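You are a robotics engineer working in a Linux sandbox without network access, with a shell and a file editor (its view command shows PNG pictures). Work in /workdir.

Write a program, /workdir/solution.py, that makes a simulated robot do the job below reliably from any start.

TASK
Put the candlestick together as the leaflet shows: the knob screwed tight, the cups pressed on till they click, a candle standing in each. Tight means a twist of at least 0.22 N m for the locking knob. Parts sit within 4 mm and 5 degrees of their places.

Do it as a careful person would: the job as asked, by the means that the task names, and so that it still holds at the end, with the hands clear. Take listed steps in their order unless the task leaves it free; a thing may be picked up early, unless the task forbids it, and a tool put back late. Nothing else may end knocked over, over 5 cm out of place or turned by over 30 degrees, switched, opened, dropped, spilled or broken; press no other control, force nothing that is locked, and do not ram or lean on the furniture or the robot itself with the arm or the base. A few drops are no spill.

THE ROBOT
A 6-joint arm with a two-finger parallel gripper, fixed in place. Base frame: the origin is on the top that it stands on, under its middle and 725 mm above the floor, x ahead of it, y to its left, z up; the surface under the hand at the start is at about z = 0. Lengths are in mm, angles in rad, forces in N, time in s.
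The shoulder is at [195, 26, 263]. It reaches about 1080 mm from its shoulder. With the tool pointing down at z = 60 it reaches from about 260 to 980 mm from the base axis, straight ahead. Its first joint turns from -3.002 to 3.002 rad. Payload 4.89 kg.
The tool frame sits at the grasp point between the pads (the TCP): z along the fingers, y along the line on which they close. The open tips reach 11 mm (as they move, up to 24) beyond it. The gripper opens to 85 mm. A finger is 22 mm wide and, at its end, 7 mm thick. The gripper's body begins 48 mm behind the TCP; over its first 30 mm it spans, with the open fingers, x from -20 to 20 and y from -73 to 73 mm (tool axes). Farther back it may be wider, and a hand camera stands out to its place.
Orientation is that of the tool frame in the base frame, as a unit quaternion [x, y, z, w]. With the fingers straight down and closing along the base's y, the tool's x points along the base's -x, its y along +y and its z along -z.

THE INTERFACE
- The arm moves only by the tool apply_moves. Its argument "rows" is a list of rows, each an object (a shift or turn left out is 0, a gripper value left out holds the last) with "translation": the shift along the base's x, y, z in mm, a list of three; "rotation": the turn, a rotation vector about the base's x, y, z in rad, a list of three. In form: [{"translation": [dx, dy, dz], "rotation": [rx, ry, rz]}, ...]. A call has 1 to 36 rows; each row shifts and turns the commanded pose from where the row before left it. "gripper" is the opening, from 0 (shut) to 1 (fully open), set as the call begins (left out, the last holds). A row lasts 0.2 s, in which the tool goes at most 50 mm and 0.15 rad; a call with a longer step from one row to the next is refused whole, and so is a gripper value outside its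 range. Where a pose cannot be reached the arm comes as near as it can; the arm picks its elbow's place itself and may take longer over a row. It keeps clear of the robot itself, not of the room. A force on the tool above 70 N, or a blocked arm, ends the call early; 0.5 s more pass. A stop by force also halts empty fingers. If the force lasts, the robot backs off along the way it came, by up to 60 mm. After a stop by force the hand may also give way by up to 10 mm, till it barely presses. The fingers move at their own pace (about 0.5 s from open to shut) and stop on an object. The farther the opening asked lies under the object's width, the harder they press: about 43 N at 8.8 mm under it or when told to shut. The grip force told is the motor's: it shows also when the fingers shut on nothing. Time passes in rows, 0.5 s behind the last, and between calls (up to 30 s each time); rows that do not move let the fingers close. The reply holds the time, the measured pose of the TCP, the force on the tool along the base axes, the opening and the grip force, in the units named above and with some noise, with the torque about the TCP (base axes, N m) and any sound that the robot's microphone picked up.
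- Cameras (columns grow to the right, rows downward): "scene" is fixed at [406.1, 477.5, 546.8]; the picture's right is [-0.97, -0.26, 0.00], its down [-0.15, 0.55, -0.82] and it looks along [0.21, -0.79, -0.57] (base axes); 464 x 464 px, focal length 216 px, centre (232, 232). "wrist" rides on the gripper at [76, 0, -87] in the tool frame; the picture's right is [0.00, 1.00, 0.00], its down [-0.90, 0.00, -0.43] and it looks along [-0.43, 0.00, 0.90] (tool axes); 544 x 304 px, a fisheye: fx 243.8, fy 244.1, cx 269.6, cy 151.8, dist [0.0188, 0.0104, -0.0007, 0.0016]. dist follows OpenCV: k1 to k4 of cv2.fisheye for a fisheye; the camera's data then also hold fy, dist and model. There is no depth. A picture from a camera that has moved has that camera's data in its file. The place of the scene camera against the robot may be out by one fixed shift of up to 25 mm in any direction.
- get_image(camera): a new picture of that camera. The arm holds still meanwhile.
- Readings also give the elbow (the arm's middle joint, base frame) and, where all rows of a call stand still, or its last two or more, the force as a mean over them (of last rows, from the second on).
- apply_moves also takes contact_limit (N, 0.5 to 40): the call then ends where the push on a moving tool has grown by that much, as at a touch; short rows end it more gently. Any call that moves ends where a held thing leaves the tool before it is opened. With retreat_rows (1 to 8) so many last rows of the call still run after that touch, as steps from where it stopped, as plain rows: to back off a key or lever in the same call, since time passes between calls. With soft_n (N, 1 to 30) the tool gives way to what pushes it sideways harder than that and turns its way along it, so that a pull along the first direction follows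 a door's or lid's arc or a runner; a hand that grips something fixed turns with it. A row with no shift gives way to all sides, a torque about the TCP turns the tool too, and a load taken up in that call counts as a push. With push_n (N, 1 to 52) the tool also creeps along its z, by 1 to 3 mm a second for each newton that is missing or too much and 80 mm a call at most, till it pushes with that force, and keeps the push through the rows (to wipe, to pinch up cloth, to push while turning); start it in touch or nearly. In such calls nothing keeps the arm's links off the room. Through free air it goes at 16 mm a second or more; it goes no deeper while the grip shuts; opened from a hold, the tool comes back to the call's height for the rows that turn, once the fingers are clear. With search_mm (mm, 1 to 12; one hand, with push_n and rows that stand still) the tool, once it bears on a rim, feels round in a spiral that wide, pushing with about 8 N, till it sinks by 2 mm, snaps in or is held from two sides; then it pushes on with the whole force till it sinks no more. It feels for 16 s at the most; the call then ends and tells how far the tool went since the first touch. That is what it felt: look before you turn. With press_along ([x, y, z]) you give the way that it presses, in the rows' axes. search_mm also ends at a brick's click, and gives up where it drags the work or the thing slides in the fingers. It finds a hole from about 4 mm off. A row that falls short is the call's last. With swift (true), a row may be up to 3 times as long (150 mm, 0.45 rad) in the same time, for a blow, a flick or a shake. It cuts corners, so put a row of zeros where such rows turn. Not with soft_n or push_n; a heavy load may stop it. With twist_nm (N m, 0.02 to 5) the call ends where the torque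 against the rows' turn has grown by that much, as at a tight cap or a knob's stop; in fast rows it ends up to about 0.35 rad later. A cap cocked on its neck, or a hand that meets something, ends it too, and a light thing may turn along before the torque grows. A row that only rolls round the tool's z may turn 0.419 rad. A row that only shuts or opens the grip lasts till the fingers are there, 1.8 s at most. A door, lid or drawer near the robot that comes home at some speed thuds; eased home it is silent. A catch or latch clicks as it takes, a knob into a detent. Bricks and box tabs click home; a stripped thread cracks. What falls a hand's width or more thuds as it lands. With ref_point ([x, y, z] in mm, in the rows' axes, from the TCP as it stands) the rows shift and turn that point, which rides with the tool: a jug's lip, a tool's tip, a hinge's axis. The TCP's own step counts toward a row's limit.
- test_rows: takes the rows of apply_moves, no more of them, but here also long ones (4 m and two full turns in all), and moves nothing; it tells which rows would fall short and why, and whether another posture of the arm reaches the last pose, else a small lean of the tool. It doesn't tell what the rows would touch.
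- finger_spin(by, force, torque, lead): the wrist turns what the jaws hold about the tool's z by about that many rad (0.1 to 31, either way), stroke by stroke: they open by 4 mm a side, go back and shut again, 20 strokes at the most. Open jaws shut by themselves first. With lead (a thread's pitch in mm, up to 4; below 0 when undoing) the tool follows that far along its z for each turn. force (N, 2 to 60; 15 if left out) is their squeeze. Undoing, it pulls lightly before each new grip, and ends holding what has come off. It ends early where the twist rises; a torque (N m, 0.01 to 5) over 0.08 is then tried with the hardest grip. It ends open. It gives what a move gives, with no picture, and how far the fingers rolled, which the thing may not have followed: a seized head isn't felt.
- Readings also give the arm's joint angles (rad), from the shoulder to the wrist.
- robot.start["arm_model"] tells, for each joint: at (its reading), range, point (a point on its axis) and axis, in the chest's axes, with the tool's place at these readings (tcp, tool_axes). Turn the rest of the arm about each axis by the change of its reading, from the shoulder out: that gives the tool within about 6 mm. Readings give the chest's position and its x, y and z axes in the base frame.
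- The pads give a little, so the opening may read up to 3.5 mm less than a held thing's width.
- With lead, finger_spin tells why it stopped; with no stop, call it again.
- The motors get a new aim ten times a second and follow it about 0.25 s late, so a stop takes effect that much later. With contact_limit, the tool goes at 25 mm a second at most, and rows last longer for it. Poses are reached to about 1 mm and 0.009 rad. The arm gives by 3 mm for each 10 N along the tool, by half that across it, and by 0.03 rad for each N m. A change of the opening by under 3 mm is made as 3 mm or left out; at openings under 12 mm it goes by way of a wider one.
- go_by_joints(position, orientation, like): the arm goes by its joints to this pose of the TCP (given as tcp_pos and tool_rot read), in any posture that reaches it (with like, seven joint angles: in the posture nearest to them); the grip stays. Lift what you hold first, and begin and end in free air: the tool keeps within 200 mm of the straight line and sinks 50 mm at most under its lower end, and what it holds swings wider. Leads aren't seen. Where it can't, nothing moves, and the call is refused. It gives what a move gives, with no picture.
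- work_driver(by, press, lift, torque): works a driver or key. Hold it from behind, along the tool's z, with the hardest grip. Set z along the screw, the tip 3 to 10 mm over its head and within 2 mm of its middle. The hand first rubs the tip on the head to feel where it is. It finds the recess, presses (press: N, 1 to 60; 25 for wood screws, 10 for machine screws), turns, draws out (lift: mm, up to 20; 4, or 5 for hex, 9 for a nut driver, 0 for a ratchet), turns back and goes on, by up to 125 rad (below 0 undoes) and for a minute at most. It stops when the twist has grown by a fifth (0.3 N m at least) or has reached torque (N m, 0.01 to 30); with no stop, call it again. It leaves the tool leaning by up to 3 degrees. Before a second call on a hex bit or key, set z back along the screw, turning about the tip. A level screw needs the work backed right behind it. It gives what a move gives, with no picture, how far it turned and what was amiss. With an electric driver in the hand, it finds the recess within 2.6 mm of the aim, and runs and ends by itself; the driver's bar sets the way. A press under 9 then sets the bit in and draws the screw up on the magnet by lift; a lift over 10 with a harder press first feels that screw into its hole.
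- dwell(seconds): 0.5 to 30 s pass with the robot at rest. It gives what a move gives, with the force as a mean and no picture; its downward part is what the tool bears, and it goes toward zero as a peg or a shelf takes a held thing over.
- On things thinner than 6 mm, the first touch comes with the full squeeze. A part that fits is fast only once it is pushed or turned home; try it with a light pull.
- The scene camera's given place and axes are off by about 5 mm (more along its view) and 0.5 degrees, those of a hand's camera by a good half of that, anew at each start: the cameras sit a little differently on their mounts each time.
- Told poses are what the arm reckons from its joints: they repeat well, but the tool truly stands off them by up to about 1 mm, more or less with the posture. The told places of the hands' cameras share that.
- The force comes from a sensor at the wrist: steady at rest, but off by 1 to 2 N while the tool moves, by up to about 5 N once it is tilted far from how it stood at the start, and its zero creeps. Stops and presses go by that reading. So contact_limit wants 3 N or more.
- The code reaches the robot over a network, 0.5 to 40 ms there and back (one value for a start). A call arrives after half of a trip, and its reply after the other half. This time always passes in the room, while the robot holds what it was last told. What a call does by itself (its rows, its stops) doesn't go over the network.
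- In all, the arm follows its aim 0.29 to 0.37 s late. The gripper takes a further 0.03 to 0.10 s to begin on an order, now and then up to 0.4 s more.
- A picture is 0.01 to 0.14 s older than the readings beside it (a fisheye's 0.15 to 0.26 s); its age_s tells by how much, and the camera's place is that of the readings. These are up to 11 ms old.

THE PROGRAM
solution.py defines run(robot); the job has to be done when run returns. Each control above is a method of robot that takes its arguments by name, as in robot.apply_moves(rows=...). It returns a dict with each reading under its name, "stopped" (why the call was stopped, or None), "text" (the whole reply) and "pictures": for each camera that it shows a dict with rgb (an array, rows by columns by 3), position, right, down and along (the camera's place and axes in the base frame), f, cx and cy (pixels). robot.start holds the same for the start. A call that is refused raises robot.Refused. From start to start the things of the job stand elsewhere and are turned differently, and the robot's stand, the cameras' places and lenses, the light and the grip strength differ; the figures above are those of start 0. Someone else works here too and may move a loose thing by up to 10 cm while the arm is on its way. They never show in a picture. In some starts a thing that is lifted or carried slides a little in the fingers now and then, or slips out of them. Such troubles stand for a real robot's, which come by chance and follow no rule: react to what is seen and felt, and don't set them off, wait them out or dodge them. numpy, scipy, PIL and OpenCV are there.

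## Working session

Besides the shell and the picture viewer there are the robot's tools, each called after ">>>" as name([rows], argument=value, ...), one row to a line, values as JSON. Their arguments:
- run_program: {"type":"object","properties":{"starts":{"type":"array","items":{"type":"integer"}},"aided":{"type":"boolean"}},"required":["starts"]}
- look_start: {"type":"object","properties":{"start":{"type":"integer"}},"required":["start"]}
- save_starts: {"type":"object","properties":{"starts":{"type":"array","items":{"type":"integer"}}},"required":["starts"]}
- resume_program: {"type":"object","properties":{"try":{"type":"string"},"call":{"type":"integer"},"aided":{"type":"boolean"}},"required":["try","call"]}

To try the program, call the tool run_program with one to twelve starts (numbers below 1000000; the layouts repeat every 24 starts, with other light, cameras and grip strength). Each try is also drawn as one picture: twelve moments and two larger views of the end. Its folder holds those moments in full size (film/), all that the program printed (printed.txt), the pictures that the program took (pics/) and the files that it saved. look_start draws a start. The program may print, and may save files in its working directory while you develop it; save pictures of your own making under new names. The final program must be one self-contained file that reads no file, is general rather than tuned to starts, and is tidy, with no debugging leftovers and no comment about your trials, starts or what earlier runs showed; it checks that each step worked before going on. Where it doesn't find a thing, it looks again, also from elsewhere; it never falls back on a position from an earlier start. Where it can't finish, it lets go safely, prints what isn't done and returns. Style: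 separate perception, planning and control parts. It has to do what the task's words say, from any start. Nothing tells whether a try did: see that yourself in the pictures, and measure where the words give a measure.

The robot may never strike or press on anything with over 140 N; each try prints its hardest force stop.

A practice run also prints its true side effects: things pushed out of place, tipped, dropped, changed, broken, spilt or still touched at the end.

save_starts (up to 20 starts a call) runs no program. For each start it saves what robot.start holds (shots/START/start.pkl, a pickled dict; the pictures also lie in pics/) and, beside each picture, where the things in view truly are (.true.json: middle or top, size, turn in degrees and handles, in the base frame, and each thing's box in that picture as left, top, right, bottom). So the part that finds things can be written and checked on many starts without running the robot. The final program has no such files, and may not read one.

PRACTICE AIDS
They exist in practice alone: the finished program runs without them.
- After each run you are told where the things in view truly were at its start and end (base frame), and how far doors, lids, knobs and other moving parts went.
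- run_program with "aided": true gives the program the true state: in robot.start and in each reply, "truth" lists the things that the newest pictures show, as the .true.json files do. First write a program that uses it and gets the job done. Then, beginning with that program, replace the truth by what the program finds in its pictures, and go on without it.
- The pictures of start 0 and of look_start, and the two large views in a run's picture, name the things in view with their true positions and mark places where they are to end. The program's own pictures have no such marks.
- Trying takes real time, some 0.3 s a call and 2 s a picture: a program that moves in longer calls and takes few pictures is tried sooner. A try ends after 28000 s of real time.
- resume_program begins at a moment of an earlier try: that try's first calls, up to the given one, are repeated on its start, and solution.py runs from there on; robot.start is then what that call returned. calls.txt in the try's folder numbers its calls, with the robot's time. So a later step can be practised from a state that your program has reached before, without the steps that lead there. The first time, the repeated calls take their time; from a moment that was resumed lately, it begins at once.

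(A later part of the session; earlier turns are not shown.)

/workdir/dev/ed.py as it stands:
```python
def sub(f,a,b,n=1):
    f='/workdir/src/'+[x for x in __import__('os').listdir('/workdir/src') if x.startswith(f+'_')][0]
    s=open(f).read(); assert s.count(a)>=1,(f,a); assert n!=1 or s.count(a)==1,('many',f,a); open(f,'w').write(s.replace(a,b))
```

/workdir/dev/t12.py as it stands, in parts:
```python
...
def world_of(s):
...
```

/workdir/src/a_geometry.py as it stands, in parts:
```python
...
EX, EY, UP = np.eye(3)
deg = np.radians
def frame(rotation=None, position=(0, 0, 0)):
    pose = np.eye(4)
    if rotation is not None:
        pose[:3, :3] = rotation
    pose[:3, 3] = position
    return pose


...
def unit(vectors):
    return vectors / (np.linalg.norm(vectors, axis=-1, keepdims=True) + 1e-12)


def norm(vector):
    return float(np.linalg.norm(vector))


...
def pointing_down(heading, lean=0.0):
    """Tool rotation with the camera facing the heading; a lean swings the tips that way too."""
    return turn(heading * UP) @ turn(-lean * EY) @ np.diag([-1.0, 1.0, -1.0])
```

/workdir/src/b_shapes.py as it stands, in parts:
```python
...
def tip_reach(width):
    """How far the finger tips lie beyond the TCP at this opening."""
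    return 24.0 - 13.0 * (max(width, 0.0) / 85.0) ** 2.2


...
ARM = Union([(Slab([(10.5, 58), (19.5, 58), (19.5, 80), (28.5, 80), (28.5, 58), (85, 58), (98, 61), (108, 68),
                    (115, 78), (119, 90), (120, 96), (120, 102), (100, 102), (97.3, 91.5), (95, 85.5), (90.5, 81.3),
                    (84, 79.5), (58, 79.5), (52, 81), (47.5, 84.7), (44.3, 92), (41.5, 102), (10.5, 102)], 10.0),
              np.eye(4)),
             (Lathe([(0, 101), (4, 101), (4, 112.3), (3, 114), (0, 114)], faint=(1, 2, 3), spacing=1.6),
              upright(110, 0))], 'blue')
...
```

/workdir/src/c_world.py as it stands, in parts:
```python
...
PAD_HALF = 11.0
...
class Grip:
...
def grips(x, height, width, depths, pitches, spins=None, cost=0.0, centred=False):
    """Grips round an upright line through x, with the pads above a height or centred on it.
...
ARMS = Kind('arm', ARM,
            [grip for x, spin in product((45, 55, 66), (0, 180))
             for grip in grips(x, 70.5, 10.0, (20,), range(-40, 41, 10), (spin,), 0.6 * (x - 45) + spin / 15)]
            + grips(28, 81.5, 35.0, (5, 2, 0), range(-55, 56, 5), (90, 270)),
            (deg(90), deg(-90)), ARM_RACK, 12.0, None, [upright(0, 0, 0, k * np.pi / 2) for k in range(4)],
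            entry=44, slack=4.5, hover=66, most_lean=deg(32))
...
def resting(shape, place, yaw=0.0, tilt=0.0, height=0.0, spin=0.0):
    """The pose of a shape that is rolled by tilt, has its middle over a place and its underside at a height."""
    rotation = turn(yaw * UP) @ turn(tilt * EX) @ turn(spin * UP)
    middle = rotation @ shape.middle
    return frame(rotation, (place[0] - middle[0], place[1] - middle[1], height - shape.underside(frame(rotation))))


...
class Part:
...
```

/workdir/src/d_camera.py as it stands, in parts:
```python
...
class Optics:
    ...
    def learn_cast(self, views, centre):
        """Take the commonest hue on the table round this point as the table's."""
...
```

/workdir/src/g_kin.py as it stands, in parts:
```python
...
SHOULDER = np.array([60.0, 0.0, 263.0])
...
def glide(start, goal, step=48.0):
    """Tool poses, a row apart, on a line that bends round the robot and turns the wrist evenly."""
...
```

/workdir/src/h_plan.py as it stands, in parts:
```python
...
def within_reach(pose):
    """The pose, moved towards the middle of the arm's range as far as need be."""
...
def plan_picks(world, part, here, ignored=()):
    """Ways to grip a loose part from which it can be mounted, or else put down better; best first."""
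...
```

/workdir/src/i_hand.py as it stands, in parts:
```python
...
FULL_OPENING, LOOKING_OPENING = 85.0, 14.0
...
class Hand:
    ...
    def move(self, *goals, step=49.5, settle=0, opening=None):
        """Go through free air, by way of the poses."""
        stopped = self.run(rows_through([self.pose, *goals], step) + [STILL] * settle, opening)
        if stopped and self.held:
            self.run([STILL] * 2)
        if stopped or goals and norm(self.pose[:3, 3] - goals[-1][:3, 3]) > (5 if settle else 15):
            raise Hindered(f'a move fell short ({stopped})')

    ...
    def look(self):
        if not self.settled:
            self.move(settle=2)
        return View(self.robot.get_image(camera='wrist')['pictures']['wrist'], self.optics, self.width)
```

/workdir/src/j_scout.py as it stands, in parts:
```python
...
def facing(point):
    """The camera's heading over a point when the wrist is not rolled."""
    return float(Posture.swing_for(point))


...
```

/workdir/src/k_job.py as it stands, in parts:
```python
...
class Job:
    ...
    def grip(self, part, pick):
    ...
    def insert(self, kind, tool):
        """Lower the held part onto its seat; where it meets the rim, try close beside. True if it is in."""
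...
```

```bash
cd /workdir; cat src/d_*.py src/e_*.py
```

```text
# ======================================================================================
# Perception: pictures, and fitting shapes to them
# ======================================================================================

CAMERA_AT = np.array([76.3, 0.0, -86.3])
CAMERA_PITCH = deg(25.5)
CAMERA_MOUNT = frame(turn(-CAMERA_PITCH * EY) @ turn(np.pi / 2 * UP), CAMERA_AT)
MOUNT_DOUBT = np.array([3.0, 3.0, 5.0, 0.008, 0.008, 0.008])


def sample(image, pixels):
    """Image values at (column, row) positions of any leading shape."""
    pixels = np.asarray(pixels, np.float32)
    flat = pixels.reshape(-1, 2)
    padded = np.vstack([flat, np.zeros((-len(flat) % 512 + 512, 2), np.float32)]).reshape(-1, 512, 2)
    values = cv2.remap(image, padded, None, cv2.INTER_LINEAR, borderMode=cv2.BORDER_REPLICATE)
    return values.reshape(-1, *image.shape[2:])[:len(flat)].reshape(*pixels.shape[:-1], *image.shape[2:])


def ramp(values, low, high):
    return np.clip((values - low) / (high - low), 0, 1)


def tones_of(image):
    """Red over green, green over blue, and green, as logarithms."""
    red, green, blue = np.moveaxis(np.log(image + 4), -1, 0)
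    return np.stack([red - green, green - blue, green], axis=-1)


def colour_maps(tones):
    """How much each pixel looks like each material, from its tones against the table's hue."""
    a, b, light = np.moveaxis(tones, -1, 0)
    table = ramp(np.hypot(a - 0.01, 0.7 * (b - 0.01)), 0.075, 0.045)
    light = light - np.median(light[table > 0.5] if table.sum() > 500 else light)
    blue = ramp(-a - b, 0.36, 0.58) * ramp(-b, 0.15, 0.25) * ramp(light, 0.25, 0.0)
    red = ramp(a - np.abs(b), 0.2, 0.4)
    yellow = ramp(b - 0.8 * a, 0.14, 0.3) * ramp(b, 0.1, 0.2)
    wood = ramp(a, 0.07, 0.13) * (1 - yellow) * (1 - red)
    grey = ramp(-a - b, 0.55, 0.35)
    return {'table': table * ramp(light, -1.2, -0.8), 'blue': blue, 'red': red, 'yellow': yellow, 'wood': wood,
            'rack': np.maximum(wood, blue), 'teal': ramp(-a - np.abs(b), 0.15, 0.3),
            'black': grey * ramp(-a - b, 0.08, 0.15) * ramp(light, -0.3, -0.5),
            'paper': grey * ramp(-a - b, 0.04, 0.09) * ramp(light, -0.3, -0.05)}


class Optics:
    """What has been learnt about one camera: its mounting error and the table's hue in it."""

    def __init__(self):
        self.error = np.eye(4)
        self.cast = np.zeros(3, np.float32)

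    def learn_cast(self, views, centre):
        """Take the commonest hue on the table round this point as the table's."""
        points = np.array([(centre[0] + x, centre[1] + y, 0.0) for x, y in product(range(-240, 241, 12), repeat=2)])
        hues = np.vstack([tones_of(sample(view.smooth, view.project(points[view.sees(points)])))[:, :2]
                          for view in views])
        company = (np.linalg.norm(hues[::4, None] - hues[::4], axis=2) < 0.03).sum(1)
        common = hues[::4][company.argmax()]
        self.cast[:2] = np.median(hues[np.linalg.norm(hues - common, axis=1) < 0.05], axis=0)


class View:
    """One picture with its camera; a wrist picture also knows the tool's pose and opening."""

    def __init__(self, picture, optics, width=None):
        self.optics = optics
        self.rgb = np.asarray(picture['rgb'])
        axes = np.array([picture['right'], picture['down'], picture['along']], float).T
        self.told = frame(Rotation.from_matrix(axes).as_matrix(), picture['position'])
        self.focal = np.array([picture['f'], picture.get('fy', picture['f'])], float)
        self.centre = np.array([picture['cx'], picture['cy']], float)
        self.fisheye = picture.get('model') == 'fisheye'
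        self.distortion = np.r_[np.asarray(picture.get('dist', np.zeros(4)))[3::-1], 1.0]
        self.smooth = cv2.GaussianBlur(self.rgb.astype(np.float32), (0, 0), 0.7)
        self.tool = self.told @ inverse(CAMERA_MOUNT)
        self.own_parts = [] if width is None else [(hand_shape(round(width)), self.tool)]
        self._colours = None

    @property
    def pose(self):
        return self.told @ self.optics.error

    @property
    def eye(self):
        return self.pose[:3, 3]

    def lens(self, local):
        """Pixels of points that are given in the camera's axes."""
        radius = np.hypot(local[..., 0], local[..., 1]) + 1e-9
        angle = np.arctan2(radius, local[..., 2])
        if self.fisheye:
            angle = np.minimum(angle, 1.7)
            bent = angle * np.polyval(self.distortion, angle ** 2)
        else:
            bent = np.tan(np.minimum(angle, 1.5))
        return local[..., :2] * (bent / radius)[..., None] * self.focal + self.centre

    def project(self, points):
        return self.lens(carry(inverse(self.pose), points))

    def in_frame(self, pixels, margin=3):
        rows, columns = self.rgb.shape[:2]
        inside = (pixels > margin).all(-1) & (pixels < [columns - 1 - margin, rows - 1 - margin]).all(-1)
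        if self.fisheye:
            inside &= np.linalg.norm(pixels - self.centre, axis=-1) < columns / 2 - 6
        return inside

    def hidden(self, points, solids):
        """Which points have the hand or one of the (shape, pose) solids in front of them."""
        hidden = np.zeros(len(points), bool)
        rays = unit(self.eye - points)
        for shape, pose in self.own_parts + list(solids):
            offset = carry(pose, shape.middle) - points
            nearest = (offset * rays).sum(1)
            near = np.flatnonzero((np.linalg.norm(offset - nearest[:, None] * rays, axis=1) < shape.reach) & ~hidden)
            steps = nearest[near, None] + np.arange(-shape.reach, shape.reach, 1.2)
            between = (steps > 0.8) & (steps < np.linalg.norm(self.eye - points[near], axis=1)[:, None] - 20)
            probes = carry(inverse(pose), points[near, None] + steps[..., None] * rays[near, None])
            hidden[near] = (shape.holds(probes) & between).any(1)
        return hidden

    def sees(self, points, solids=()):
        seen = self.in_frame(self.project(points))
        seen[seen] = ~self.hidden(points[seen], solids)
        return seen

    def cover(self, mask, solids):
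        """Clear the pixels that the solids take up in a mask of the picture's size."""
        for shape, pose in solids:
            spacing = max(3, round(shape.reach / 25))
            points = carry(pose, shape.filling(spacing))
            pixels = self.project(points)
            radii = 1 + 0.75 * spacing * self.focal[0] / np.maximum(np.linalg.norm(points - self.eye, axis=1), 30)
            near = (np.abs(pixels - self.centre) < self.centre + 20).all(1)
            for pixel, radius in zip(np.round(pixels[near]).astype(int).tolist(), radii[near].round().astype(int).tolist()):
                cv2.circle(mask, pixel, radius, 0, -1)

    def colour(self, name):
        if self._colours is None:
            self._colours = colour_maps(tones_of(self.smooth) - self.optics.cast)
        return self._colours[name]


class Edges:
    """The edge samples of a shape that one view can see."""

    def __init__(self, view, shape, pose, others=()):
        rows = shape.edges(carry(inverse(pose), view.eye))
        points = carry(pose, rows[:, :3])
        pixels = view.project(points)
        tangents = view.project(points + rows[:, 3:6] @ pose[:3, :3].T) - pixels
        scale = view.focal[0] / np.linalg.norm(points - view.eye, axis=1)
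        keep = view.in_frame(pixels) & (np.linalg.norm(tangents, axis=1) > 0.25 * scale) & (points[:, 2] > -3)
        keep[keep] = ~view.hidden(points[keep], [(shape, pose), *others])
        self.view, self.colour, self.local, self.pixels = view, shape.colour, rows[keep, :3], pixels[keep]
        self.normals = unit(tangents[keep]) @ np.array([[0.0, 1.0], [-1.0, 0.0]])
        outward = view.project(points[keep] + rows[keep, 6:] @ pose[:3, :3].T) - self.pixels
        self.outline = rows[keep, 6:].any(1)
        self.normals[(outward * self.normals).sum(1) < 0] *= -1

    def find(self, window):
        """Look across each sample for a colour step; sets targets and found."""
        offsets = np.arange(-window - 1, window + 1.01, 0.25)
        across = self.pixels[:, None] + offsets[:, None] * self.normals[:, None]
        along = self.normals[:, None, ::-1] * [1, -1]
        profile = sum(sample(self.view.smooth, across + k * along) for k in (-1, 0, 1)) / 3
        step = np.linalg.norm(profile[:, 4:] - profile[:, :-4], axis=2)
        offsets, before, here, after = offsets[3:-3], step[:, :-2], step[:, 1:-1], step[:, 2:]
        merit = np.where((here >= before) & (here > after), here * np.exp(-0.5 * (offsets / window) ** 2), 0)
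        inner, outer = (sample(self.view.colour(self.colour), across[:, 3:-3] + k * self.normals[:, None]) for k in (-2, 2))
        ending = self.outline[:, None] * np.maximum(inner - outer, 0) * (window > 2.5)
        best = np.arange(len(merit)), (merit * (1 + 3 * ending)).argmax(1)
        curve = np.minimum(before[best] - 2 * here[best] + after[best], -1e-6)
        self.offsets = offsets[best[1]] + np.clip(0.125 * (before[best] - after[best]) / curve, -0.2, 0.2)
        self.targets = self.pixels + self.offsets[:, None] * self.normals
        self.strength = np.clip((merit[best] - 2.5) / 9, 0, 1)
        return self

    def tints(self):
        """How much the picture has the shape's colour just inside its outline."""
        return sample(self.view.colour(self.colour), (self.pixels - 1.8 * self.normals)[self.outline])

    def linearise(self, pose, pivot):
        """Misses in pixels, and their rates by a (shift, turn) of the shape and of the camera."""
        camera = self.view.pose
        points = carry(pose, self.local)
        local = carry(inverse(camera), points)
        pixels = self.view.lens(local)
        rate = np.stack([((self.view.lens(local + 0.01 * e) - pixels) * self.normals).sum(1) / 0.01
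                         for e in np.eye(3)], axis=1)
        world = rate @ camera[:3, :3].T
        misses = ((self.targets - pixels) * self.normals).sum(1)
        return misses, np.c_[world, np.cross(points - pivot, world)], -np.c_[rate, np.cross(local, rate)]


@dataclass
class Fit:
    pose: np.ndarray
    quality: float    # the share of edge samples that lie on an edge, lessened where the colour is wrong


def fit_shape(shape, pose, views, doubt, others=(), windows=(4, 2.5, 1.5, 1.5), axes=None,
              pivot=None, calibrate=False):
    """Fit a shape's pose to the edges in the views.

    doubt gives the prior spread of the shift along and the turn about the given axes (the
    base's by default) at the pivot.  With calibrate, the camera's mounting is fitted too.
    """
    basis = np.kron(np.eye(2), np.eye(3) if axes is None else axes)
    pivot = shape.middle if pivot is None else pivot
    spread = np.r_[doubt, MOUNT_DOUBT if calibrate else np.zeros(6)] + 1e-6
    optics = views[0].optics
    total = np.r_[np.zeros(6), optics.error[:3, 3], turn_vector(optics.error[:3, :3])] * calibrate
    for window in windows:
        edges = [Edges(view, shape, pose, others).find(window) for view in views]
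        strength = np.concatenate([e.strength for e in edges])
        if len(strength) < 8:
            return Fit(pose, 0.0)
        for scale in (window / 2, window / 4, window / 4, window / 5):
            about = carry(pose, pivot)
            misses, by_shape, by_camera = map(np.concatenate, zip(*(e.linearise(pose, about) for e in edges)))
            rates = np.c_[by_shape @ basis, by_camera] * spread
            weights = strength / (1 + (misses / scale) ** 2) / 0.7 ** 2
            step = spread * np.linalg.solve(rates.T @ (rates * weights[:, None]) + np.eye(12),
                                            rates.T @ (weights * misses) - total / spread)
            total += step
            move = basis @ step[:6]
            pose = shifted(turned(pose, move[3:], about), move[:3])
            if calibrate:
                optics.error = optics.error @ frame(turn(step[9:]), step[6:9])
    share = np.sum((np.abs(misses) < 0.8) & (strength > 0.1)) / (len(misses) + 4)
    tints = np.concatenate([e.tints() for e in edges])
    return Fit(pose, float(share * ramp(tints.sum() / (len(tints) + 1), 0.05, 0.35)))


def best_fit(shape, guesses, views, doubt, others=(), windows=(8, 5, 3, 2), **options):
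    """Try each guess, and polish those that come out best."""
    fits = sorted((fit_shape(shape, guess, views, doubt, others, windows, **options) for guess in guesses),
                  key=lambda fit: -fit.quality)
    return max((fit_shape(shape, fit.pose, views, doubt, others, (2.5, 1.5, 1.5), **options) for fit in fits[:3]),
               key=lambda fit: fit.quality)


def calibrate_on_foot(views, guess):
    """Fit the hand camera's mounting, and the foot's pose, to views of the foot from several sides."""
    plate = fit_shape(FOOT.plate, guess, views, [10, 10, 0.3, 0, 0, 0], [(post(40, FOOT_TOP), guess)],
                      (20, 14, 8, 5, 3, 2), calibrate=True)
    guesses = [turned(plate.pose, deg(yaw) * UP) for yaw in range(0, 90, 9)]
    rough = best_fit(FOOT, guesses, views, [2, 2, 0.1, 0, 0, 0.1], windows=(6, 4, 3))
    return fit_shape(FOOT, rough.pose, views, [3, 3, 0.3, 0, 0, 0.1], windows=(6, 4, 3, 2, 1.5, 1.5), calibrate=True)


# ======================================================================================
# Perception: the table from above
# ======================================================================================

class Chart:
    """Maps of each colour at chosen heights over the table, merged from several views."""

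    CELL = 5.0
    X, Y = np.meshgrid(np.arange(-350.0, 1150, CELL), np.arange(-1150.0, 600, CELL))

    def __init__(self, views, covered=()):
        self.views, self.blocking = views, list(covered)
        self.masks = [view.in_frame(np.dstack(np.indices(view.rgb.shape[:2])[::-1])).astype(np.float32)
                      for view in views]
        for view, mask in zip(views, self.masks):
            view.cover(mask, view.own_parts)
        self._sights = {}
        self.cover(covered)

    def cover(self, solids):
        """Leave known solids out of all that is looked for from now on."""
        self._layers = {}
        for view, mask in zip(self.views, self.masks):
            view.cover(mask, solids)

    def _sight(self, z):
        """For each view: where the cells at this height show, and how sharply."""
        if z not in self._sights:
            points = np.dstack([self.X, self.Y, np.full_like(self.X, z)])
            self._sights[z] = [(view.project(points).astype(np.float32),
                                np.minimum(500 / np.linalg.norm(points - view.eye, axis=2), 1.3).astype(np.float32) ** 3)
                               for view in self.views]
        return self._sights[z]

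    def layer(self, colour, z):
        if (colour, z) not in self._layers:
            total, weight = 0.0, 0.05
            for view, mask, (pixels, sharpness) in zip(self.views, self.masks, self._sight(z)):
                seen = cv2.remap(mask, pixels, None, cv2.INTER_NEAREST) * sharpness
                total, weight = total + seen * cv2.remap(view.colour(colour), pixels, None, cv2.INTER_LINEAR), weight + seen
            self._layers[colour, z] = (total / weight) ** 2
        return self._layers[colour, z]

    def bare_table(self):
        """The places (x, y) of the cells in broad stretches of bare table."""
        bare = cv2.morphologyEx((self.layer('table', 0) > 0.3).astype(np.uint8), cv2.MORPH_OPEN, np.ones((13, 13))) > 0
        return np.c_[self.X[bare], self.Y[bare]]

    def _match(self, shape, pose):
        """For each cell: how well the shape's colour fills the shape there and ends at its sides."""
        gap = max(1, round(0.07 * shape.reach / self.CELL))
        offsets = self.CELL * np.arange(-(shape.reach // self.CELL + 3 * gap + 1), shape.reach // self.CELL + 3 * gap + 2)
        x, y = np.meshgrid(offsets, offsets)
        low, top = (f(carry(pose, shape.corners)[:, 2]) for f in (np.min, np.max))
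        scores = []
        for z in 4 * np.round(np.arange(top - 5, low + min(8, (top - low) / 3), -max(12, (top - low) / 5)) / 4):
            inner = shape.distance(carry(inverse(pose), np.dstack([x, y, np.full_like(x, z)]))) < self.CELL / 3
            near, far = (cv2.dilate(inner.astype(np.uint8), cv2.getStructuringElement(cv2.MORPH_ELLIPSE, (k, k)))
                         for k in (2 * gap + 1, 6 * gap + 1))
            if inner.any():
                kernel = inner / inner.sum() - (far - near) / float((far - near).sum())
                scores.append((inner.sum() ** 0.5, cv2.filter2D(self.layer(shape.colour, z), -1, kernel.astype(np.float32))))
        return sum(weight * score for weight, score in scores) / sum(weight for weight, _ in scores)

    def spot(self, shape, tilt=0.0, height=0.0, least=0.2):
        """(score, pose) of the places where the shape seems to rest in this way, best first."""
        period = shape.period if tilt == 0 else 2 * np.pi
        yaws = np.arange(0, max(period, 1e-3), max(deg(5), 5 / shape.reach))
        best, which = np.full(self.X.shape, -1.0), np.zeros(self.X.shape)
        for yaw in yaws:
            score = self._match(shape, resting(shape, (0, 0), yaw, tilt, height))
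            which[score > best] = yaw
            best = np.maximum(best, score)
        peaks = zip(*np.nonzero((best == maximum_filter(best, 9)) & (best > least)))
        return sorted(((float(best[at]), resting(shape, (self.X[at], self.Y[at]), which[at], tilt, height))
                       for at in peaks), key=lambda found: -found[0])


def find_leaflet(chart):
    """The pose in which the leaflet's sheet covers the most paper and its margin the least, or None."""
    foot, top = np.array([-97.0, 0, 0]), np.array([53.0, 0, 262])
    steps = np.r_[-0.07, np.linspace(0.05, 0.95, 6), 1.07]
    across, up = (a.reshape(-1, 1) for a in np.meshgrid(steps, steps))
    points = foot + up * (top - foot) + (across - 0.5) * 420 * EY
    points[up[:, 0] < 0] = points[up[:, 0] < 0] * [1, 1, 0] - 10 * EX
    inner = ((np.abs(across - 0.5) < 0.5) & (np.abs(up - 0.5) < 0.5))[:, 0]
    papers = [cv2.morphologyEx(view.colour('paper'), cv2.MORPH_CLOSE, np.ones((5, 5))) for view in chart.views]

    def scores(places):
        cosine, sine = np.cos(places[:, 2:]), np.sin(places[:, 2:])
        world = np.dstack([places[:, :1] + cosine * points[:, 0] - sine * points[:, 1],
                           places[:, 1:2] + sine * points[:, 0] + cosine * points[:, 1], 0 * sine + points[:, 2]])
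        total = 0.0
        for view, mask, paper in zip(chart.views, chart.masks, papers):
            values = sample(np.dstack([(paper - 0.3) * mask, paper * mask]), view.project(world))
            total = total + values[:, inner, 0].mean(1) - 0.6 * values[:, ~inner, 1].mean(1)
        return total

    random = np.random.default_rng(0)
    odds = chart.layer('paper', 128).ravel().astype(float) + 1e-9
    cells = random.choice(odds.size, 4000, p=odds / odds.sum())
    places = np.c_[chart.X.ravel()[cells], chart.Y.ravel()[cells], random.uniform(-np.pi, np.pi, len(cells))]
    for spread in (60, 40, 25, 15, 8, 4):
        best = places[np.argsort(-scores(places))[:spread]]
        places = np.vstack([best, np.repeat(best, 900 // spread, axis=0)])
        places[spread:] += random.normal(0, spread, (len(places) - spread, 3)) * [1, 1, 0.004]
    x, y, yaw = places[scores(places).argmax()]
    return upright(x, y, 0, yaw) if scores(places).max() > 0.15 else None
```

```bash
cd /workdir; cat src/f_*.py; cat dev/t12.py dev/lib.py dev/ed.py dev/nt.sh dev/seg.sh dev/vw.py; ls dev
```

```text
# ======================================================================================
# Perception: telling where the parts are
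# ======================================================================================

SURE = 0.55       # the quality of a fit that can be trusted
LIKELY = 0.35     # ... and of one that is better than no measurement


def nearest_views(views, point, solids, count=3):
    seeing = [view for view in views if view.sees(point[None], solids)[0]]
    return sorted(seeing, key=lambda view: norm(view.eye - point))[:count]


def overlap(first, second):
    """The share of the first solid that lies within the second."""
    points = carry(inverse(second[1]) @ first[1], first[0].filling(6))
    return float(np.mean(second[0].distance(points) < 1))


def levelled(shape, pose):
    """The same pose of a round shape, turned about its axis so that its x lies level."""
    if shape.period:
        return pose
    axis = pose[:3, 2]
    across = unit(np.cross(axis, UP)) if 0.05 < tilt_of(pose) < 3.09 else unit(EX - axis * axis[0])
    return frame(np.c_[across, np.cross(axis, across), axis], pose[:3, 3])


def rank_silhouettes(shape, stances, shifts, views, others):
    """The stances, each moved by the shift at which it covers most of its colour and least else; best first."""
    points = shape.filling(round(shape.reach / 18, 1))
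    evidence = []
    for view in views:
        seen = np.ones(view.rgb.shape[:2], np.float32)
        view.cover(seen, view.own_parts + [solid for solid in others if solid[0].colour == shape.colour])
        evidence.append(cv2.copyMakeBorder(seen * (ramp(view.colour(shape.colour), 0.1, 0.6) - 0.5), *[200] * 4, 0))
    ranked = []
    for stance in stances:
        scores, middle = np.zeros(len(shifts)), carry(stance, shape.middle)
        for view, image in zip(views, evidence):
            pixels = np.clip(view.project(carry(stance, points)) + 200.5, 50, np.array(image.shape[::-1]) - 50).astype(int)
            low, high = pixels.min(0), pixels.max(0) + 1
            mask = np.zeros((high - low)[::-1], np.float32)
            mask[pixels[:, 1] - low[1], pixels[:, 0] - low[0]] = 1
            mask = cv2.morphologyEx(mask, cv2.MORPH_CLOSE, np.ones((3, 3)))
            table = cv2.matchTemplate(image[low[1] - 48:high[1] + 48, low[0] - 48:high[0] + 48], mask, cv2.TM_CCORR)
            scores += sample(table, view.project(middle + shifts) - view.project(middle) + 48)
        ranked.append((scores.max(), shifted(stance, shifts[scores.argmax()])))
    return [pose for _, pose in sorted(ranked, key=lambda pair: -pair[0])]


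def fit_resting(kind, pose, views, others, windows=(10, 6, 4, 2.5)):
    """Fit a part that rests about as given; an upright one may be on the table or in its holder."""
    shape, standing = kind.shape, tilt_of(pose) < 0.3
    doubt = [6, 6, 0.3, 0, 0, 0.1 if shape.period or not standing else 0.0]
    rises = [height - shape.underside(pose) for height in {0.0, kind.raised}]
    rises = rises if standing and shape.underside(pose) < 20 else [0.0]
    fits = [(best_fit(shape, [shifted(pose, rise * UP)], views, doubt, others, windows), rise) for rise in rises]
    return max(fits, key=lambda pair: pair[0].quality + 0.1 * (abs(pair[1]) < 3))[0]


def fit_anyhow(kind, pose, views, others):
    """Fit a part that lies in any way near this pose, from views of several sides."""
    shape, middle = kind.shape, carry(pose, kind.shape.middle)
    tilts = (0.0, *kind.rests) if shape.period else deg(np.arange(0, 181, 15))
    height = shape.underside(pose) - 8 if shape.underside(pose) > 45 else 0.0
    stances = [resting(shape, middle, yaw, tilt, height) for tilt in tilts
               for yaw in np.linspace(0, 2 * np.pi, 36 if shape.period else int(24 * np.sin(tilt)) + 1, False)]
    shifts = np.array(list(product(range(-20, 21, 2), range(-20, 21, 2), range(0, 31, 3))), float)
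    guesses = rank_silhouettes(shape, stances, shifts, views, others)[:8]
    return best_fit(shape, [pose] + guesses, views, [4, 4, 3, 0.15, 0.15, 0.15], others, (6, 4, 2.5))


def spot_parts(chart, kind, count, ruled_out, fallen):
    """The likeliest places of up to so many parts of a kind; with fallen, lying ones are looked for too."""
    shape, found = kind.shape, []
    stances = [(0.0, kind.raised * (kind is not CUPS))] + [(tilt, 0.0) for tilt in kind.rests if fallen and shape.reach > 40]
    for tilt, height in stances:
        spots = [(score, pose, carry(pose, shape.middle)) for score, pose in chart.spot(shape, tilt, height)]
        spots = [spot for spot in spots if norm((spot[2] - SHOULDER)[:2]) < 1100 and not ruled_out(spot[2])]
        for score, pose, middle in spots[:count + 3]:
            views = nearest_views(chart.views, middle, chart.blocking)
            if views:
                guesses = [pose, turned(pose, np.pi * UP, middle)] if shape.period else [pose]
                fit = max((fit_resting(kind, guess, views, chart.blocking, (5, 3, 2)) for guess in guesses),
                          key=lambda fit: fit.quality)
                found.append((score * (fit.quality + 0.1), Part(kind, levelled(shape, fit.pose), fit.quality > SURE)))
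    parts = []
    for merit, part in sorted(found, key=lambda pair: -pair[0]):
        if merit > 0.08 and all(overlap(part.solid, other.solid) < 0.04 for other in parts):
            parts.append(part)
    note('spot', kind.name, [(round(m, 2), p.middle.round().tolist(), p.sure) for m, p in sorted(found, key=lambda pair: -pair[0])][:count + 2])  #DEV
    return parts[:count]


def spot_near(chart, shape, points, reach, least):
    """The best pose of a fixture that stands within reach of one of the points, or None."""
    for _, pose in chart.spot(shape, least=least):
        if any(norm((pose[:3, 3] - point)[:2]) < reach for point in points):
            return pose
    return None


def fit_held(part, view, others):
    """Fit a held part, which may have slid or swung between the pads; its pose is in the tool's frame."""
    shape, pads = part.kind.shape, 6.0 * UP
    options = dict(others=others, axes=view.tool[:3, :3], pivot=carry(inverse(part.pose), pads))

    def fit_among(swings, slides_across, slides_out):
        guesses = [view.tool @ shifted(turned(part.pose, deg(swing) * EY, pads), x * EX + z * UP)
                   for swing, x, z in product(swings, slides_across, slides_out)]
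        return best_fit(shape, guesses, [view], [1.5, 0.4, 2, 0.006, 0.04, 0.006], windows=(7, 4, 2.5), **options)

    fit = fit_among((0, -7, 7), (0,), (0, 5))
    if fit.quality < SURE:
        wider = fit_among((0, -10, 10, -20, 20, -30, 30), (0, -5, 5), (0, 6, 12))
        fit = max(fit, wider, key=lambda fit: fit.quality)
    return Fit(inverse(view.tool) @ fit.pose, fit.quality)


def fit_in_place(shape, pose, views, others):
    """Fit the foot or a mounted part, which should be very near this pose."""
    doubt = [2, 2, 0.1, 0, 0, 0.03] if shape is FOOT else [2, 2, 0.5, 0.015, 0.015, 0.03 * bool(shape.period)]
    fits = [best_fit(shape, [pose], views, doubt, others, windows) for windows in ((4, 2.5), (10, 6, 4, 2.5))]
    return max(fits, key=lambda fit: fit.quality)


def fit_foot(views, guess, others):
    """Fit the foot near a guess, in whichever way it is turned."""
    plate = fit_shape(FOOT.plate, guess, views, [10, 10, 0.1, 0, 0, 0], [(post(40, FOOT_TOP), guess)], (14, 8, 5, 3))
    guesses = [turned(plate.pose, deg(yaw) * UP) for yaw in range(-45, 45, 9)]
    return best_fit(FOOT, guesses, views, [2, 2, 0.1, 0, 0, 0.1], others, (6, 4, 3))


def sits_at(shape, pose, seat):
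    """Whether a part is down in a seat and straight; the seat's place is less certain than its height."""
    askew = norm(turn_vector(pose[:3, :3] @ seat[:3, :3].T)) if shape.period else tilt_of(pose)
    offset = carry(pose, shape.middle) - carry(seat, shape.middle)
    return norm(offset[:2]) < 8 and abs(offset[2]) < 4 and askew < deg(5)


from lib import *
KN={'candlestick arm':ARMS,'taper candle':CANDLES,'locking knob':KNOBS,'candle cup':CUPS}
class FakeChart:
    X,Y=Chart.X,Chart.Y
    def layer(s,*a): return np.ones(s.X.shape,np.float32)
def world_of(s):
    T=layout(s); w=World(); w.chart=FakeChart()
    R=glob.glob(f'/workdir/runs/01[12]_start{s}')
    if R: T=pickle.load(open(R[0]+'/truth.pkl','rb'))
    for t in T:
        n=t['name']; c=t['centre']; y=deg(t['yaw'])
        if n in KN:
            k=KN[n]
            if t['tilt']<3: w.loose.append(Part(k,resting(k.shape,c,y*bool(k.shape.period),0,t['foot_top_z'][0])))
            else: w.loose.append(Part(k,pickle.load(open(f'/tmp/any_{os.path.basename(R[0])}_{t["tilt"]}.pkl','rb'))))
        elif 'foot' in n: w.foot=upright(*c[:2],0,y)
        elif n=='leaflet': L=upright(*c[:2],0,y+np.pi/2); w.fixtures.update({LEAFLET:L,WALL:L})
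        elif n=='arm holder': w.holders[ARM_RACK]=upright(*c[:2],0,y+np.pi/2)
        elif n=='cup holder': w.holders[CUP_RACK]=upright(*c[:2],0,y)
        elif n=='candle holder': w.holders[CANDLE_RACK]=upright(*c[:2],0,y)
    w.widen_airspace(np.array([np.array(t['centre'][:2])+200*level(a)[:2] for t in T for a in np.arange(0,6.2,.5)]))
    return w
if __name__=='__main__':
  for s in map(int,sys.argv[1:]):
    w=world_of(s); here=frame(pointing_down(0),(450,-200,300)); out=[]; RR=[]; t0=time.time()
    for k in KINDS:
        out.append(k.name+':')
        for p in sorted([p for p in w.loose if p.kind is k],key=lambda p:norm(p.middle-w.foot[:3,3])):
            P=plan_picks(w,p,here)
            if not P: out.append(f'NONE{p.middle.round()}T{np.degrees(tilt_of(p.pose)):.0f}'); continue
            n=next((n for n,b in enumerate(P[:40]) if (r:=plan_route(here,backed(b.tool,STANDOFF),hand_balls(round(b.grip.width+SPARE)),w.solids()))),-1)
            b=P[n]; w.loose.remove(p); M=plan_mounts(w,k,inverse(b.grip.pose),b.grip.width,b.tool)
            if r: RR.append(Posture(np.array(r)).rearing.max())
            o=f'{b.cost:.0f}'+(f'{b.grip.family[1:3]}' if b.grip.family[2] else '')+('R' if b.grip.family[3]==180 else '')+(f'#{n}' if n else '')
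            if tilt_of(p.pose)>.1: o+=f'T{np.degrees(tilt_of(p.pose)):.0f}lean{180-np.degrees(tilt_of(b.tool)):.0f}'
            if not M:
                M=plan_put_downs(w,k,inverse(b.grip.pose),b.grip.width,b.tool,free_places(w),tilt_of(p.pose)); o+=f'->down{np.degrees(tilt_of(M[0].tool@inverse(b.grip.pose))):.0f}'
            balls=np.vstack([hand_balls(round(b.grip.width)),part_balls(k.shape,inverse(b.grip.pose))])
            n=next((n for n,m in enumerate(M[:40]) if (r:=plan_route(backed(b.tool,40,b.lift),backed(m.tool,0,k.hover),balls,w.solids()))),-1)
            if r: RR.append(Posture(np.array(r)).rearing.max())
            o+=f'@{n}' if n else ''; M=M[n:]
            out.append(o); here=backed(M[0].tool,STANDOFF)
            i=M[0].index if M[0].index is not None else w.free_seats(k)[0]
            w.mounted[k,i]=inverse(w.foot)@w.seat(k,i)
        for i in w.free_seats(k): w.mounted[k,i]=inverse(w.foot)@w.seat(k,i)
    print(s,' '.join(out),f'{time.time()-t0:.0f}s rear',np.sort(RR)[-3:].round())
import sys,pickle,time,glob,json,os
for _f in sorted(glob.glob('/workdir/src/[a-z]_*.py')): exec(compile(open(_f).read(),_f,'exec'))
def note(*a): pass
sys.path.insert(0,'/workdir/dev')
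from mont import mont
from lay import layout
np.set_printoptions(precision=2,suppress=True,linewidth=200)
def load(run):
    D=sorted(glob.glob(f'/workdir/runs/{run}'))[-1]; O={'fisheye':Optics(),None:Optics()}; V={}
    st=pickle.load(open(D+'/start.pkl','rb'))
    V['s']=View(st['pictures']['scene'],O[None]); V['w']=View(st['pictures']['wrist'],O['fisheye'],st['grip_width'])
    for f in sorted(glob.glob(D+'/v*.pkl')):
        p=pickle.load(open(f,'rb')); m=p.get('model') if p.get('model')=='fisheye' else None
        V[int(os.path.basename(f)[1:-4])]=View(p,O[m],p['width'] if m else None)
    return V,D
def draw(v,items,others=(),h=60,size=440,c=None):
    c=v.project(carry(items[0][1],items[0][0].middle)) if c is None else c
    x0,y0=int(c[0])-h,int(c[1])-h; sc=size/(2*h)
    im=cv2.warpAffine(v.rgb[...,::-1].copy(),np.array([[sc,0,-x0*sc],[0,sc,-y0*sc]]),(size,size),flags=cv2.INTER_CUBIC)
    for shape,pose in items:
        e=Edges(v,shape,pose,others)
        for u,o in zip((e.pixels-[x0,y0])*sc,e.outline): cv2.circle(im,(int(u[0]*16),int(u[1]*16)),18,(0,255,0) if o else (255,0,255),-1,cv2.LINE_AA,4)
    return im[::-1,::-1].copy()
def d6(a,b):
    d=inverse(a)@b; return np.r_[d[:3,3],np.degrees(turn_vector(d[:3,:3]))]
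def calibrated(run):
    import re
    V,D=load(run); ks=[k for k in V if not isinstance(k,str)]
    start=V['w'].tool[:3,3]; V['w'].optics.learn_cast([V[k] for k in ks[:2]],start)
    m=re.search(r'# foot \[(.*?)\]',open(D+'/log.txt').read()); g=[float(x) for x in m.group(1).split()]
    fit=calibrate_on_foot([V[k] for k in ks[2:5]],upright(g[0],g[1]))
    return V,D,fit.pose
def sub(f,a,b,n=1):
    f='/workdir/src/'+[x for x in __import__('os').listdir('/workdir/src') if x.startswith(f+'_')][0]
    s=open(f).read(); assert s.count(a)>=1,(f,a); assert n!=1 or s.count(a)==1,('many',f,a); open(f,'w').write(s.replace(a,b))
#!/bin/bash
# notes of a run, with the number of the call before each
D=/workdir/runs/$1
awk '/^\[/{n=$1} /^   #/{sub(/^   # /,""); print n, $0}' $D/log.txt | cut -c1-${2:-170}
#!/bin/bash
# seg.sh run from to [width]
D=/workdir/runs/$1
grep -v "\] test\|\] picture" $D/log.txt | awk -F'[][]' -v a=$2 -v b=$3 '/^\[/{n=$2} n>=a&&n<=b' | sed "s/apply_moves//; s/stopped=None//; s/; the commanded pose[^|]*//g; s/| hardest.*//; s/mean force.*\]//; s/the force on the tool changed by as much as was asked/TOUCH/g; s/'//g; s/\(gripper: 0\...\)[0-9]*/\1/; s/| stopped.*//" | sed "s/ R=\[[^]]*\]//" | cut -c1-${4:-210}
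import sys,pickle,glob,cv2,numpy as np
sys.path.insert(0,'/workdir/dev')
from mont import mont
# usage: vw.py run cols scale x0 y0 x1 y1 n...
run=glob.glob(f'/workdir/runs/{sys.argv[1]}*')[0]; cols,sc=int(sys.argv[2]),float(sys.argv[3]); x0,y0,x1,y1=map(int,sys.argv[4:8])
mont([np.ascontiguousarray(pickle.load(open(f'{run}/v{int(n):03d}.pkl','rb'))['rgb'][y0:y1,x0:x1,::-1][::-1,::-1]) for n in sys.argv[8:]],cols,'/workdir/view/a.png',sc,sys.argv[8:])
cal9.pkl
crop.py
drop.py
ed.py
foot.py
geo.py
harness.py
ins.sh
lay.py
lg.sh
lib.py
lib0.py
m2.py
m3.py
m_foot.py
mk.sh
mont.py
nt.sh
o2.py
o3.py
ortho.py
par.sh
seg.sh
t1.py
t10.py
t11.py
t12.py
t13.py
t14.py
t15.py
t16.py
t17.py
t2.py
t3.py
t4.py
t5.py
t6.py
t7.py
t8.py
t9.py
vw.py
x1.py
x2.py
x3.py
x4.py
xh.py
```

```bash
cd /workdir; cat > /tmp/e.py <<'E'
import sys; sys.path.insert(0,'/workdir/dev')
from ed import sub
sub('j','''        views = []
        for side in (0.75, -0.75):
            pose = within_reach(frame(pointing_down(facing(start) + side, -0.15), (*start[:2], 400)))
            hand.move(*glide(hand.pose, pose), settle=2, opening=LOOKING_OPENING)
            views.append(hand.look())
        hand.optics.learn_cast(views, start)
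        first[0].optics.learn_cast(first[:1], start)
''','''        start, views = towards(start, 0, 430), []
        for side in (0.75, -0.75):
            pose = within_reach(frame(pointing_down(facing(start) + side, -0.15), start + 400 * UP))
            hand.move(*glide(hand.pose, pose), settle=2, opening=LOOKING_OPENING)
            views.append(hand.look())
        hand.optics.learn_cast(views, towards(start, 0, 300))
        first[0].optics.learn_cast(first[:1], towards(start, 0, 300))
''')
sub('j','''        offset = (place - SHOULDER) * [1, 1, 0]
        target = SHOULDER * [1, 1, 0] + unit(offset) * np.clip(norm(offset), 330, 700)
''','''        target = towards(place, 330, 700)
''')
sub('j','''class Scout:''','''def towards(point, nearest, farthest):
    """The place on the table under a point, brought within these distances of the shoulder."""
    offset = (point - SHOULDER) * [1, 1, 0]
    return SHOULDER * [1, 1, 0] + unit(offset) * np.clip(norm(offset), nearest, farthest)


class Scout:''')
E
python3 /tmp/e.py; dev/nt.sh 018_start2 150 | head -120
```

```text
[4] leaflet ([582.9 -586.3] -89.19)
[13] foot [530.0 -295.0 0.0] 0.91 [531.8 -297.7 -0.4] [-1.0 2.0 7.1]
[22] spot arm ((0.50 (733.00 -160.00 40.00) True) (0.41 (770.00 -181.00 40.00) True) (0.37 (807.00 -203.00 40.00) True) (0.35 (844.00 -224.00 40.00) T
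[22] spot candle ((0.60 (338.00 -329.00 54.00) True) (0.58 (288.00 -321.00 54.00) True) (0.55 (387.00 -337.00 53.00) True) (0.53 (239.00 -313.00 54.00
[22] spot knob ((0.65 (697.00 -427.00 19.00) True))
[22] spot cup ((0.55 (300.00 -420.00 18.00) True) (0.50 (171.00 -426.00 17.00) False) (0.43 (580.00 -129.00 17.00) True) (0.21 (455.00 -160.00 17.00) 
[25] pick arm (45 20 0 0 10.00) 15 0.78 [-1.3 -0.5 -0.4] [733.5 -160.3 40.3]
[26] at grip [-1.1 -0.7 -0.5]
[31] held arm 0.61 [-0.9 -0.3 12.3] [0.7 15.3 0.5]
[31] carrier 2 0.93 [0.1 0.2 -0.0] [0.0 -0.0 0.1]
[34] held arm 0.84 [-0.4 0.2 8.9] [-0.2 11.7 -0.2]
[34] carrier 2 0.89 [-0.4 -0.1 -0.1] [0.0 -0.0 -0.2]
[37] held arm 0.88 [-0.1 0.0 0.4] [-0.1 0.0 -0.0]
[39] put down arm 0.00 [0.3 -0.2 0.1]
[44] pick arm (45 20 0 0 10.00) 6 0.79 [1.2 0.6 -0.0] [490.0 -10.0 28.0]
[45] at grip [0.1 -0.0 -0.6]
[50] held arm 0.93 [-0.9 -0.1 -0.1] [-0.1 0.4 0.2]
[50] carrier 2 0.97 [0.1 0.3 0.0] [0.0 -0.0 0.1]
[52] insert arm 0.61 [0.2 -0.9] [-0.6 -0.2 1.0]
[55] confirm arm 2 0.75 [-2.1 1.5 1.1] 1.56
[58] pick arm (45 20 0 0 10.00) 16 0.74 [-1.8 -0.7 0.0] [770.4 -181.4 40.1]
[59] at grip [0.5 0.2 0.5]
[64] held arm 0.90 [-0.7 0.1 0.9] [0.1 1.0 0.0]
[64] carrier 3 0.91 [0.1 -0.3 -0.0] [0.0 -0.0 -0.2]
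[66] insert arm 0.19 [-0.1 -0.4] [0.1 -0.5 0.8]
[69] confirm arm 3 0.80 [-1.3 -0.0 0.5] 1.15
[72] pick arm (45 20 0 0 10.00) 21 0.76 [-2.4 -0.1 0.0] [807.2 -202.8 40.1]
[73] at grip [-0.4 0.1 -0.3]
[77] DROPPED arm [814.6 -185.5 121.0]
[78] SETBACK a arm slipped out of the fingers
[99] spot arm ((0.44 (842.00 -223.00 40.00) True) (0.17 (872.00 -237.00 5.00) False) (0.16 (841.00 -159.00 40.00) False) (0.14 (853.00 -229.00 5.00) F
[99] spot candle ((0.61 (288.00 -321.00 54.00) True) (0.57 (337.00 -330.00 54.00) True) (0.56 (239.00 -313.00 54.00) True) (0.47 (386.00 -336.00 54.00
[99] spot knob ((0.66 (696.00 -426.00 19.00) True))
[99] spot cup ((0.56 (300.00 -421.00 17.00) True) (0.55 (170.00 -427.00 17.00) True) (0.42 (580.00 -129.00 17.00) True) (0.40 (454.00 -159.00 17.00) T
[102] pick arm (45 20 0 0 10.00) 23 0.83 [-0.8 -0.7 -0.1] [842.1 -222.9 40.0]
[103] at grip [-0.7 -0.3 0.1]
[108] DROPPED arm [804.6 -219.8 207.5]
[109] SETBACK a arm slipped out of the fingers
[128] spot arm ((0.71 (879.00 -435.00 5.00) True) (0.38 (807.00 -200.00 40.00) True) (0.38 (881.00 -435.00 5.00) False) (0.18 (846.00 -148.00 40.00) F
[128] spot candle ((0.57 (388.00 -336.00 54.00) True) (0.51 (337.00 -330.00 54.00) True) (0.50 (239.00 -313.00 54.00) True) (0.49 (288.00 -321.00 54.0
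[128] spot knob ((0.66 (697.00 -427.00 19.00) True))
[128] spot cup ((0.57 (170.00 -427.00 17.00) True) (0.56 (300.00 -421.00 18.00) True) (0.55 (455.00 -159.00 17.00) True) (0.49 (580.00 -129.00 17.00) 
[131] pick arm (45 20 0 0 10.00) 23 0.78 [-0.9 -0.7 0.2] [806.6 -200.0 39.7]
[132] at grip [0.0 -0.3 -0.7]
[137] held arm 0.91 [-0.5 0.2 -0.2] [0.2 0.3 -0.0]
[137] carrier 0 0.91 [-0.1 0.1 0.0] [-0.0 -0.0 -0.0]
[139] insert arm 0.31 [-0.2 -0.2] [0.6 0.6 1.0]
[142] confirm arm 0 0.78 [-3.8 -0.1 2.1] 2.53
[151] examined arm 0.78 [878.9 -435.1 4.4] 90.17
[151] truth (([877.0 -437.0 5.0] 90))
[151] hemmed in 0 287
[155] shoved [-34.6 59.3 0.0]
[166] examined arm 0.73 [868.3 -389.0 4.3] 90.23
[166] truth (([867.0 -391.0 5.0] 90))
[166] hemmed in 0 538
[170] shoved [-49.2 49.0 0.0]
[181] examined arm 0.77 [841.3 -348.9 4.4] 90.70
[181] truth (([840.0 -351.0 5.0] 90))
[181] hemmed in 0 751
[185] shoved [69.3 0.6 -0.0]
[196] examined arm 0.78 [894.3 -355.0 4.9] 90.36
[196] truth (([893.0 -356.0 5.0] 90))
[196] hemmed in 0 534
[200] shoved [-70.9 0.2 0.0]
[211] examined arm 0.78 [829.6 -353.5 4.3] 90.97
[211] truth (([828.0 -355.0 5.0] 90))
[211] hemmed in 0 717
[215] shoved [69.8 -0.2 -0.0]
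[226] examined arm 0.79 [888.4 -355.3 4.4] 89.98
[226] truth (([887.0 -357.0 5.0] 90))
[226] hemmed in 0 544
[230] shoved [-70.5 -0.0 0.0]
[241] examined arm 0.84 [837.0 -372.0 4.4] 89.55
[241] truth (([836.0 -373.0 5.0] 90))
[241] hemmed in 0 706
[245] shoved [60.8 34.6 -0.0]
[256] examined arm 0.78 [889.7 -344.1 4.1] 90.42
[256] truth (([888.0 -346.0 5.0] 90))
[256] hemmed in 0 541
[260] shoved [-68.2 -18.7 -0.0]
[271] examined arm 0.82 [830.9 -375.5 4.6] 89.82
[271] truth (([830.0 -377.0 5.0] 90))
[271] hemmed in 1 724
[275] shoved [60.8 34.7 -0.0]
[286] examined arm 0.75 [880.5 -345.7 4.3] 90.34
[286] truth (([879.0 -347.0 5.0] 90))
[286] hemmed in 0 561
[290] shoved [-67.6 -18.5 -0.0]
[301] examined arm 0.79 [820.6 -369.0 4.0] 90.65
[301] truth (([819.0 -370.0 5.0] 90))
[301] hemmed in 1 772
[305] shoved [67.4 17.9 -0.0]
[316] examined arm 0.77 [879.7 -356.9 4.5] 90.52
[316] truth (([878.0 -359.0 5.0] 90))
[316] hemmed in 0 565
[320] shoved [-69.8 -0.8 0.0]
[331] examined arm 0.76 [814.9 -365.9 4.4] 90.30
[331] truth (([814.0 -367.0 5.0] 90))
[331] hemmed in 1 802
[335] shoved [70.2 1.1 -0.0]
[346] examined arm 0.79 [877.2 -369.7 4.2] 90.87
[346] truth (([875.0 -371.0 5.0] 90))
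[346] hemmed in 0 575
[350] shoved [-67.1 18.2 0.0]
[361] examined arm 0.76 [815.3 -364.3 4.3] 90.80
[361] truth (([814.0 -366.0 5.0] 90))
[361] hemmed in 1 810
[365] shoved [69.1 -0.0 0.0]
[376] examined arm 0.80 [872.1 -368.6 4.5] 90.35
[376] truth (([870.0 -370.0 5.0] 90))
[376] hemmed in 0 558
[380] shoved [-67.7 17.2 -0.0]
[391] examined arm 0.77 [807.2 -365.6 4.3] 90.57
[391] truth (([806.0 -367.0 5.0] 90))
[391] hemmed in 1 810
[395] shoved [-60.4 34.3 0.0]
[406] examined arm 0.81 [778.2 -345.5 5.3] 88.37
[406] truth (([777.0 -347.0 5.0] 90))
[406] hemmed in 1 630
[410] shoved [70.2 0.3 -0.0]
```

```bash
cd /workdir; cat > /tmp/e.py <<'E'
import sys; sys.path.insert(0,'/workdir/dev')
from ed import sub
sub('c','''@dataclass(eq=False)
class Kind:''','''def corner_grips(x, height, width, cost):
    """Grips across an upright of an arm that lies flat: a corner of each pad reaches down beside it."""
    found = []
    for spin, side, pitch in product((90, 270), (1, -1), (45, 50, 55, 60, 65)):
        rotation = pointing_down(deg(spin), side * deg(pitch))
        corner = rotation @ (-side * PAD_HALF, 0, tip_reach(width))
        pose = frame(rotation, (x, 3.6 * np.sign(rotation[1, 2]), height) - corner)
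        found.append(Grip(pose, width, cost + 0.5 * abs(pitch - 55), (x, side * pitch, spin)))
    return found


@dataclass(eq=False)
class Kind:''')
sub('c','''            + grips(28, 81.5, 35.0, (5, 2, 0), range(-55, 56, 5), (90, 270)),''','''            + grips(28, 81.5, 35.0, (5, 2), range(-50, 51, 10), (90, 270))
            + corner_grips(27, 96, 33.0, 60) + corner_grips(109.5, 98, 21.0, 70),''')
E
python3 /tmp/e.py; cat > /tmp/t.py <<'E'
import sys; sys.path.insert(0,'/workdir/dev')
from t12 import *
w=world_of(2); here=frame(pointing_down(0),(450,-200,300))
w.loose=[p for p in w.loose if p.kind is not ARMS]
for xy in [(877,-437),(830,-355),(708,-26),(450,-20),(300,-200),(380,-520)]:
  out=[];t0=time.time()
  for tilt in (90,-90):
    for yaw in range(0,360,45):
        p=Part(ARMS,resting(ARM,xy,deg(yaw),deg(tilt))); w.loose.append(p)
        P=plan_picks(w,p,here); w.loose.remove(p)
        out.append(f'{P[0].cost:.0f}{P[0].grip.family[:2]}' if P else '-')
  print(xy,' '.join(out),round(time.time()-t0))
E
python3 /tmp/t.py
```

```text
(877, -437) - - - - 156(27, -55) 147(27, -55) 144(27, -55) 146(27, -55) 148(27, -55) 147(27, -55) 144(27, -55) 156(109.5, -55) - - - - 5
(830, -355) 153(27, -60) - - 160(109.5, -55) 148(27, -55) 147(27, -55) 144(27, -55) 148(27, -60) 148(27, -55) 150(27, -60) 144(27, -55) 145(27, -55) 163(109.5, -60) - - 150(27, -55) 6
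(708, -26) 148(27, -55) 151(27, 50) 151(27, 50) 164(27, 50) 168(27, -60) 162(109.5, -55) 145(27, -55) 144(27, -55) 166(27, -60) 152(27, -55) 145(27, -55) 144(27, -55) 148(27, -55) 152(27, 45) 160(109.5, 50) 170(27, 50) 10
(450, -20) 149(27, -55) 151(27, 50) 149(27, 50) 155(27, 50) 160(27, -60) 154(27, -55) - 156(109.5, -55) 158(27, -60) 165(109.5, -55) - 146(27, -55) 149(27, -55) 151(27, 50) 150(27, 50) 161(27, 50) 8
(300, -200) - - 158(109.5, 50) 157(109.5, 50) - - - - - - - - - - - - 1
(380, -520) 168(27, 50) 164(27, 50) 149(27, 50) 149(27, 50) 146(27, -55) 147(27, -60) 148(27, -55) 155(27, -60) 149(27, -60) 144(27, -55) 147(27, -55) 162(27, -55) 169(27, 50) 156(27, 50) 148(27, 50) 148(27, -55) 9
```

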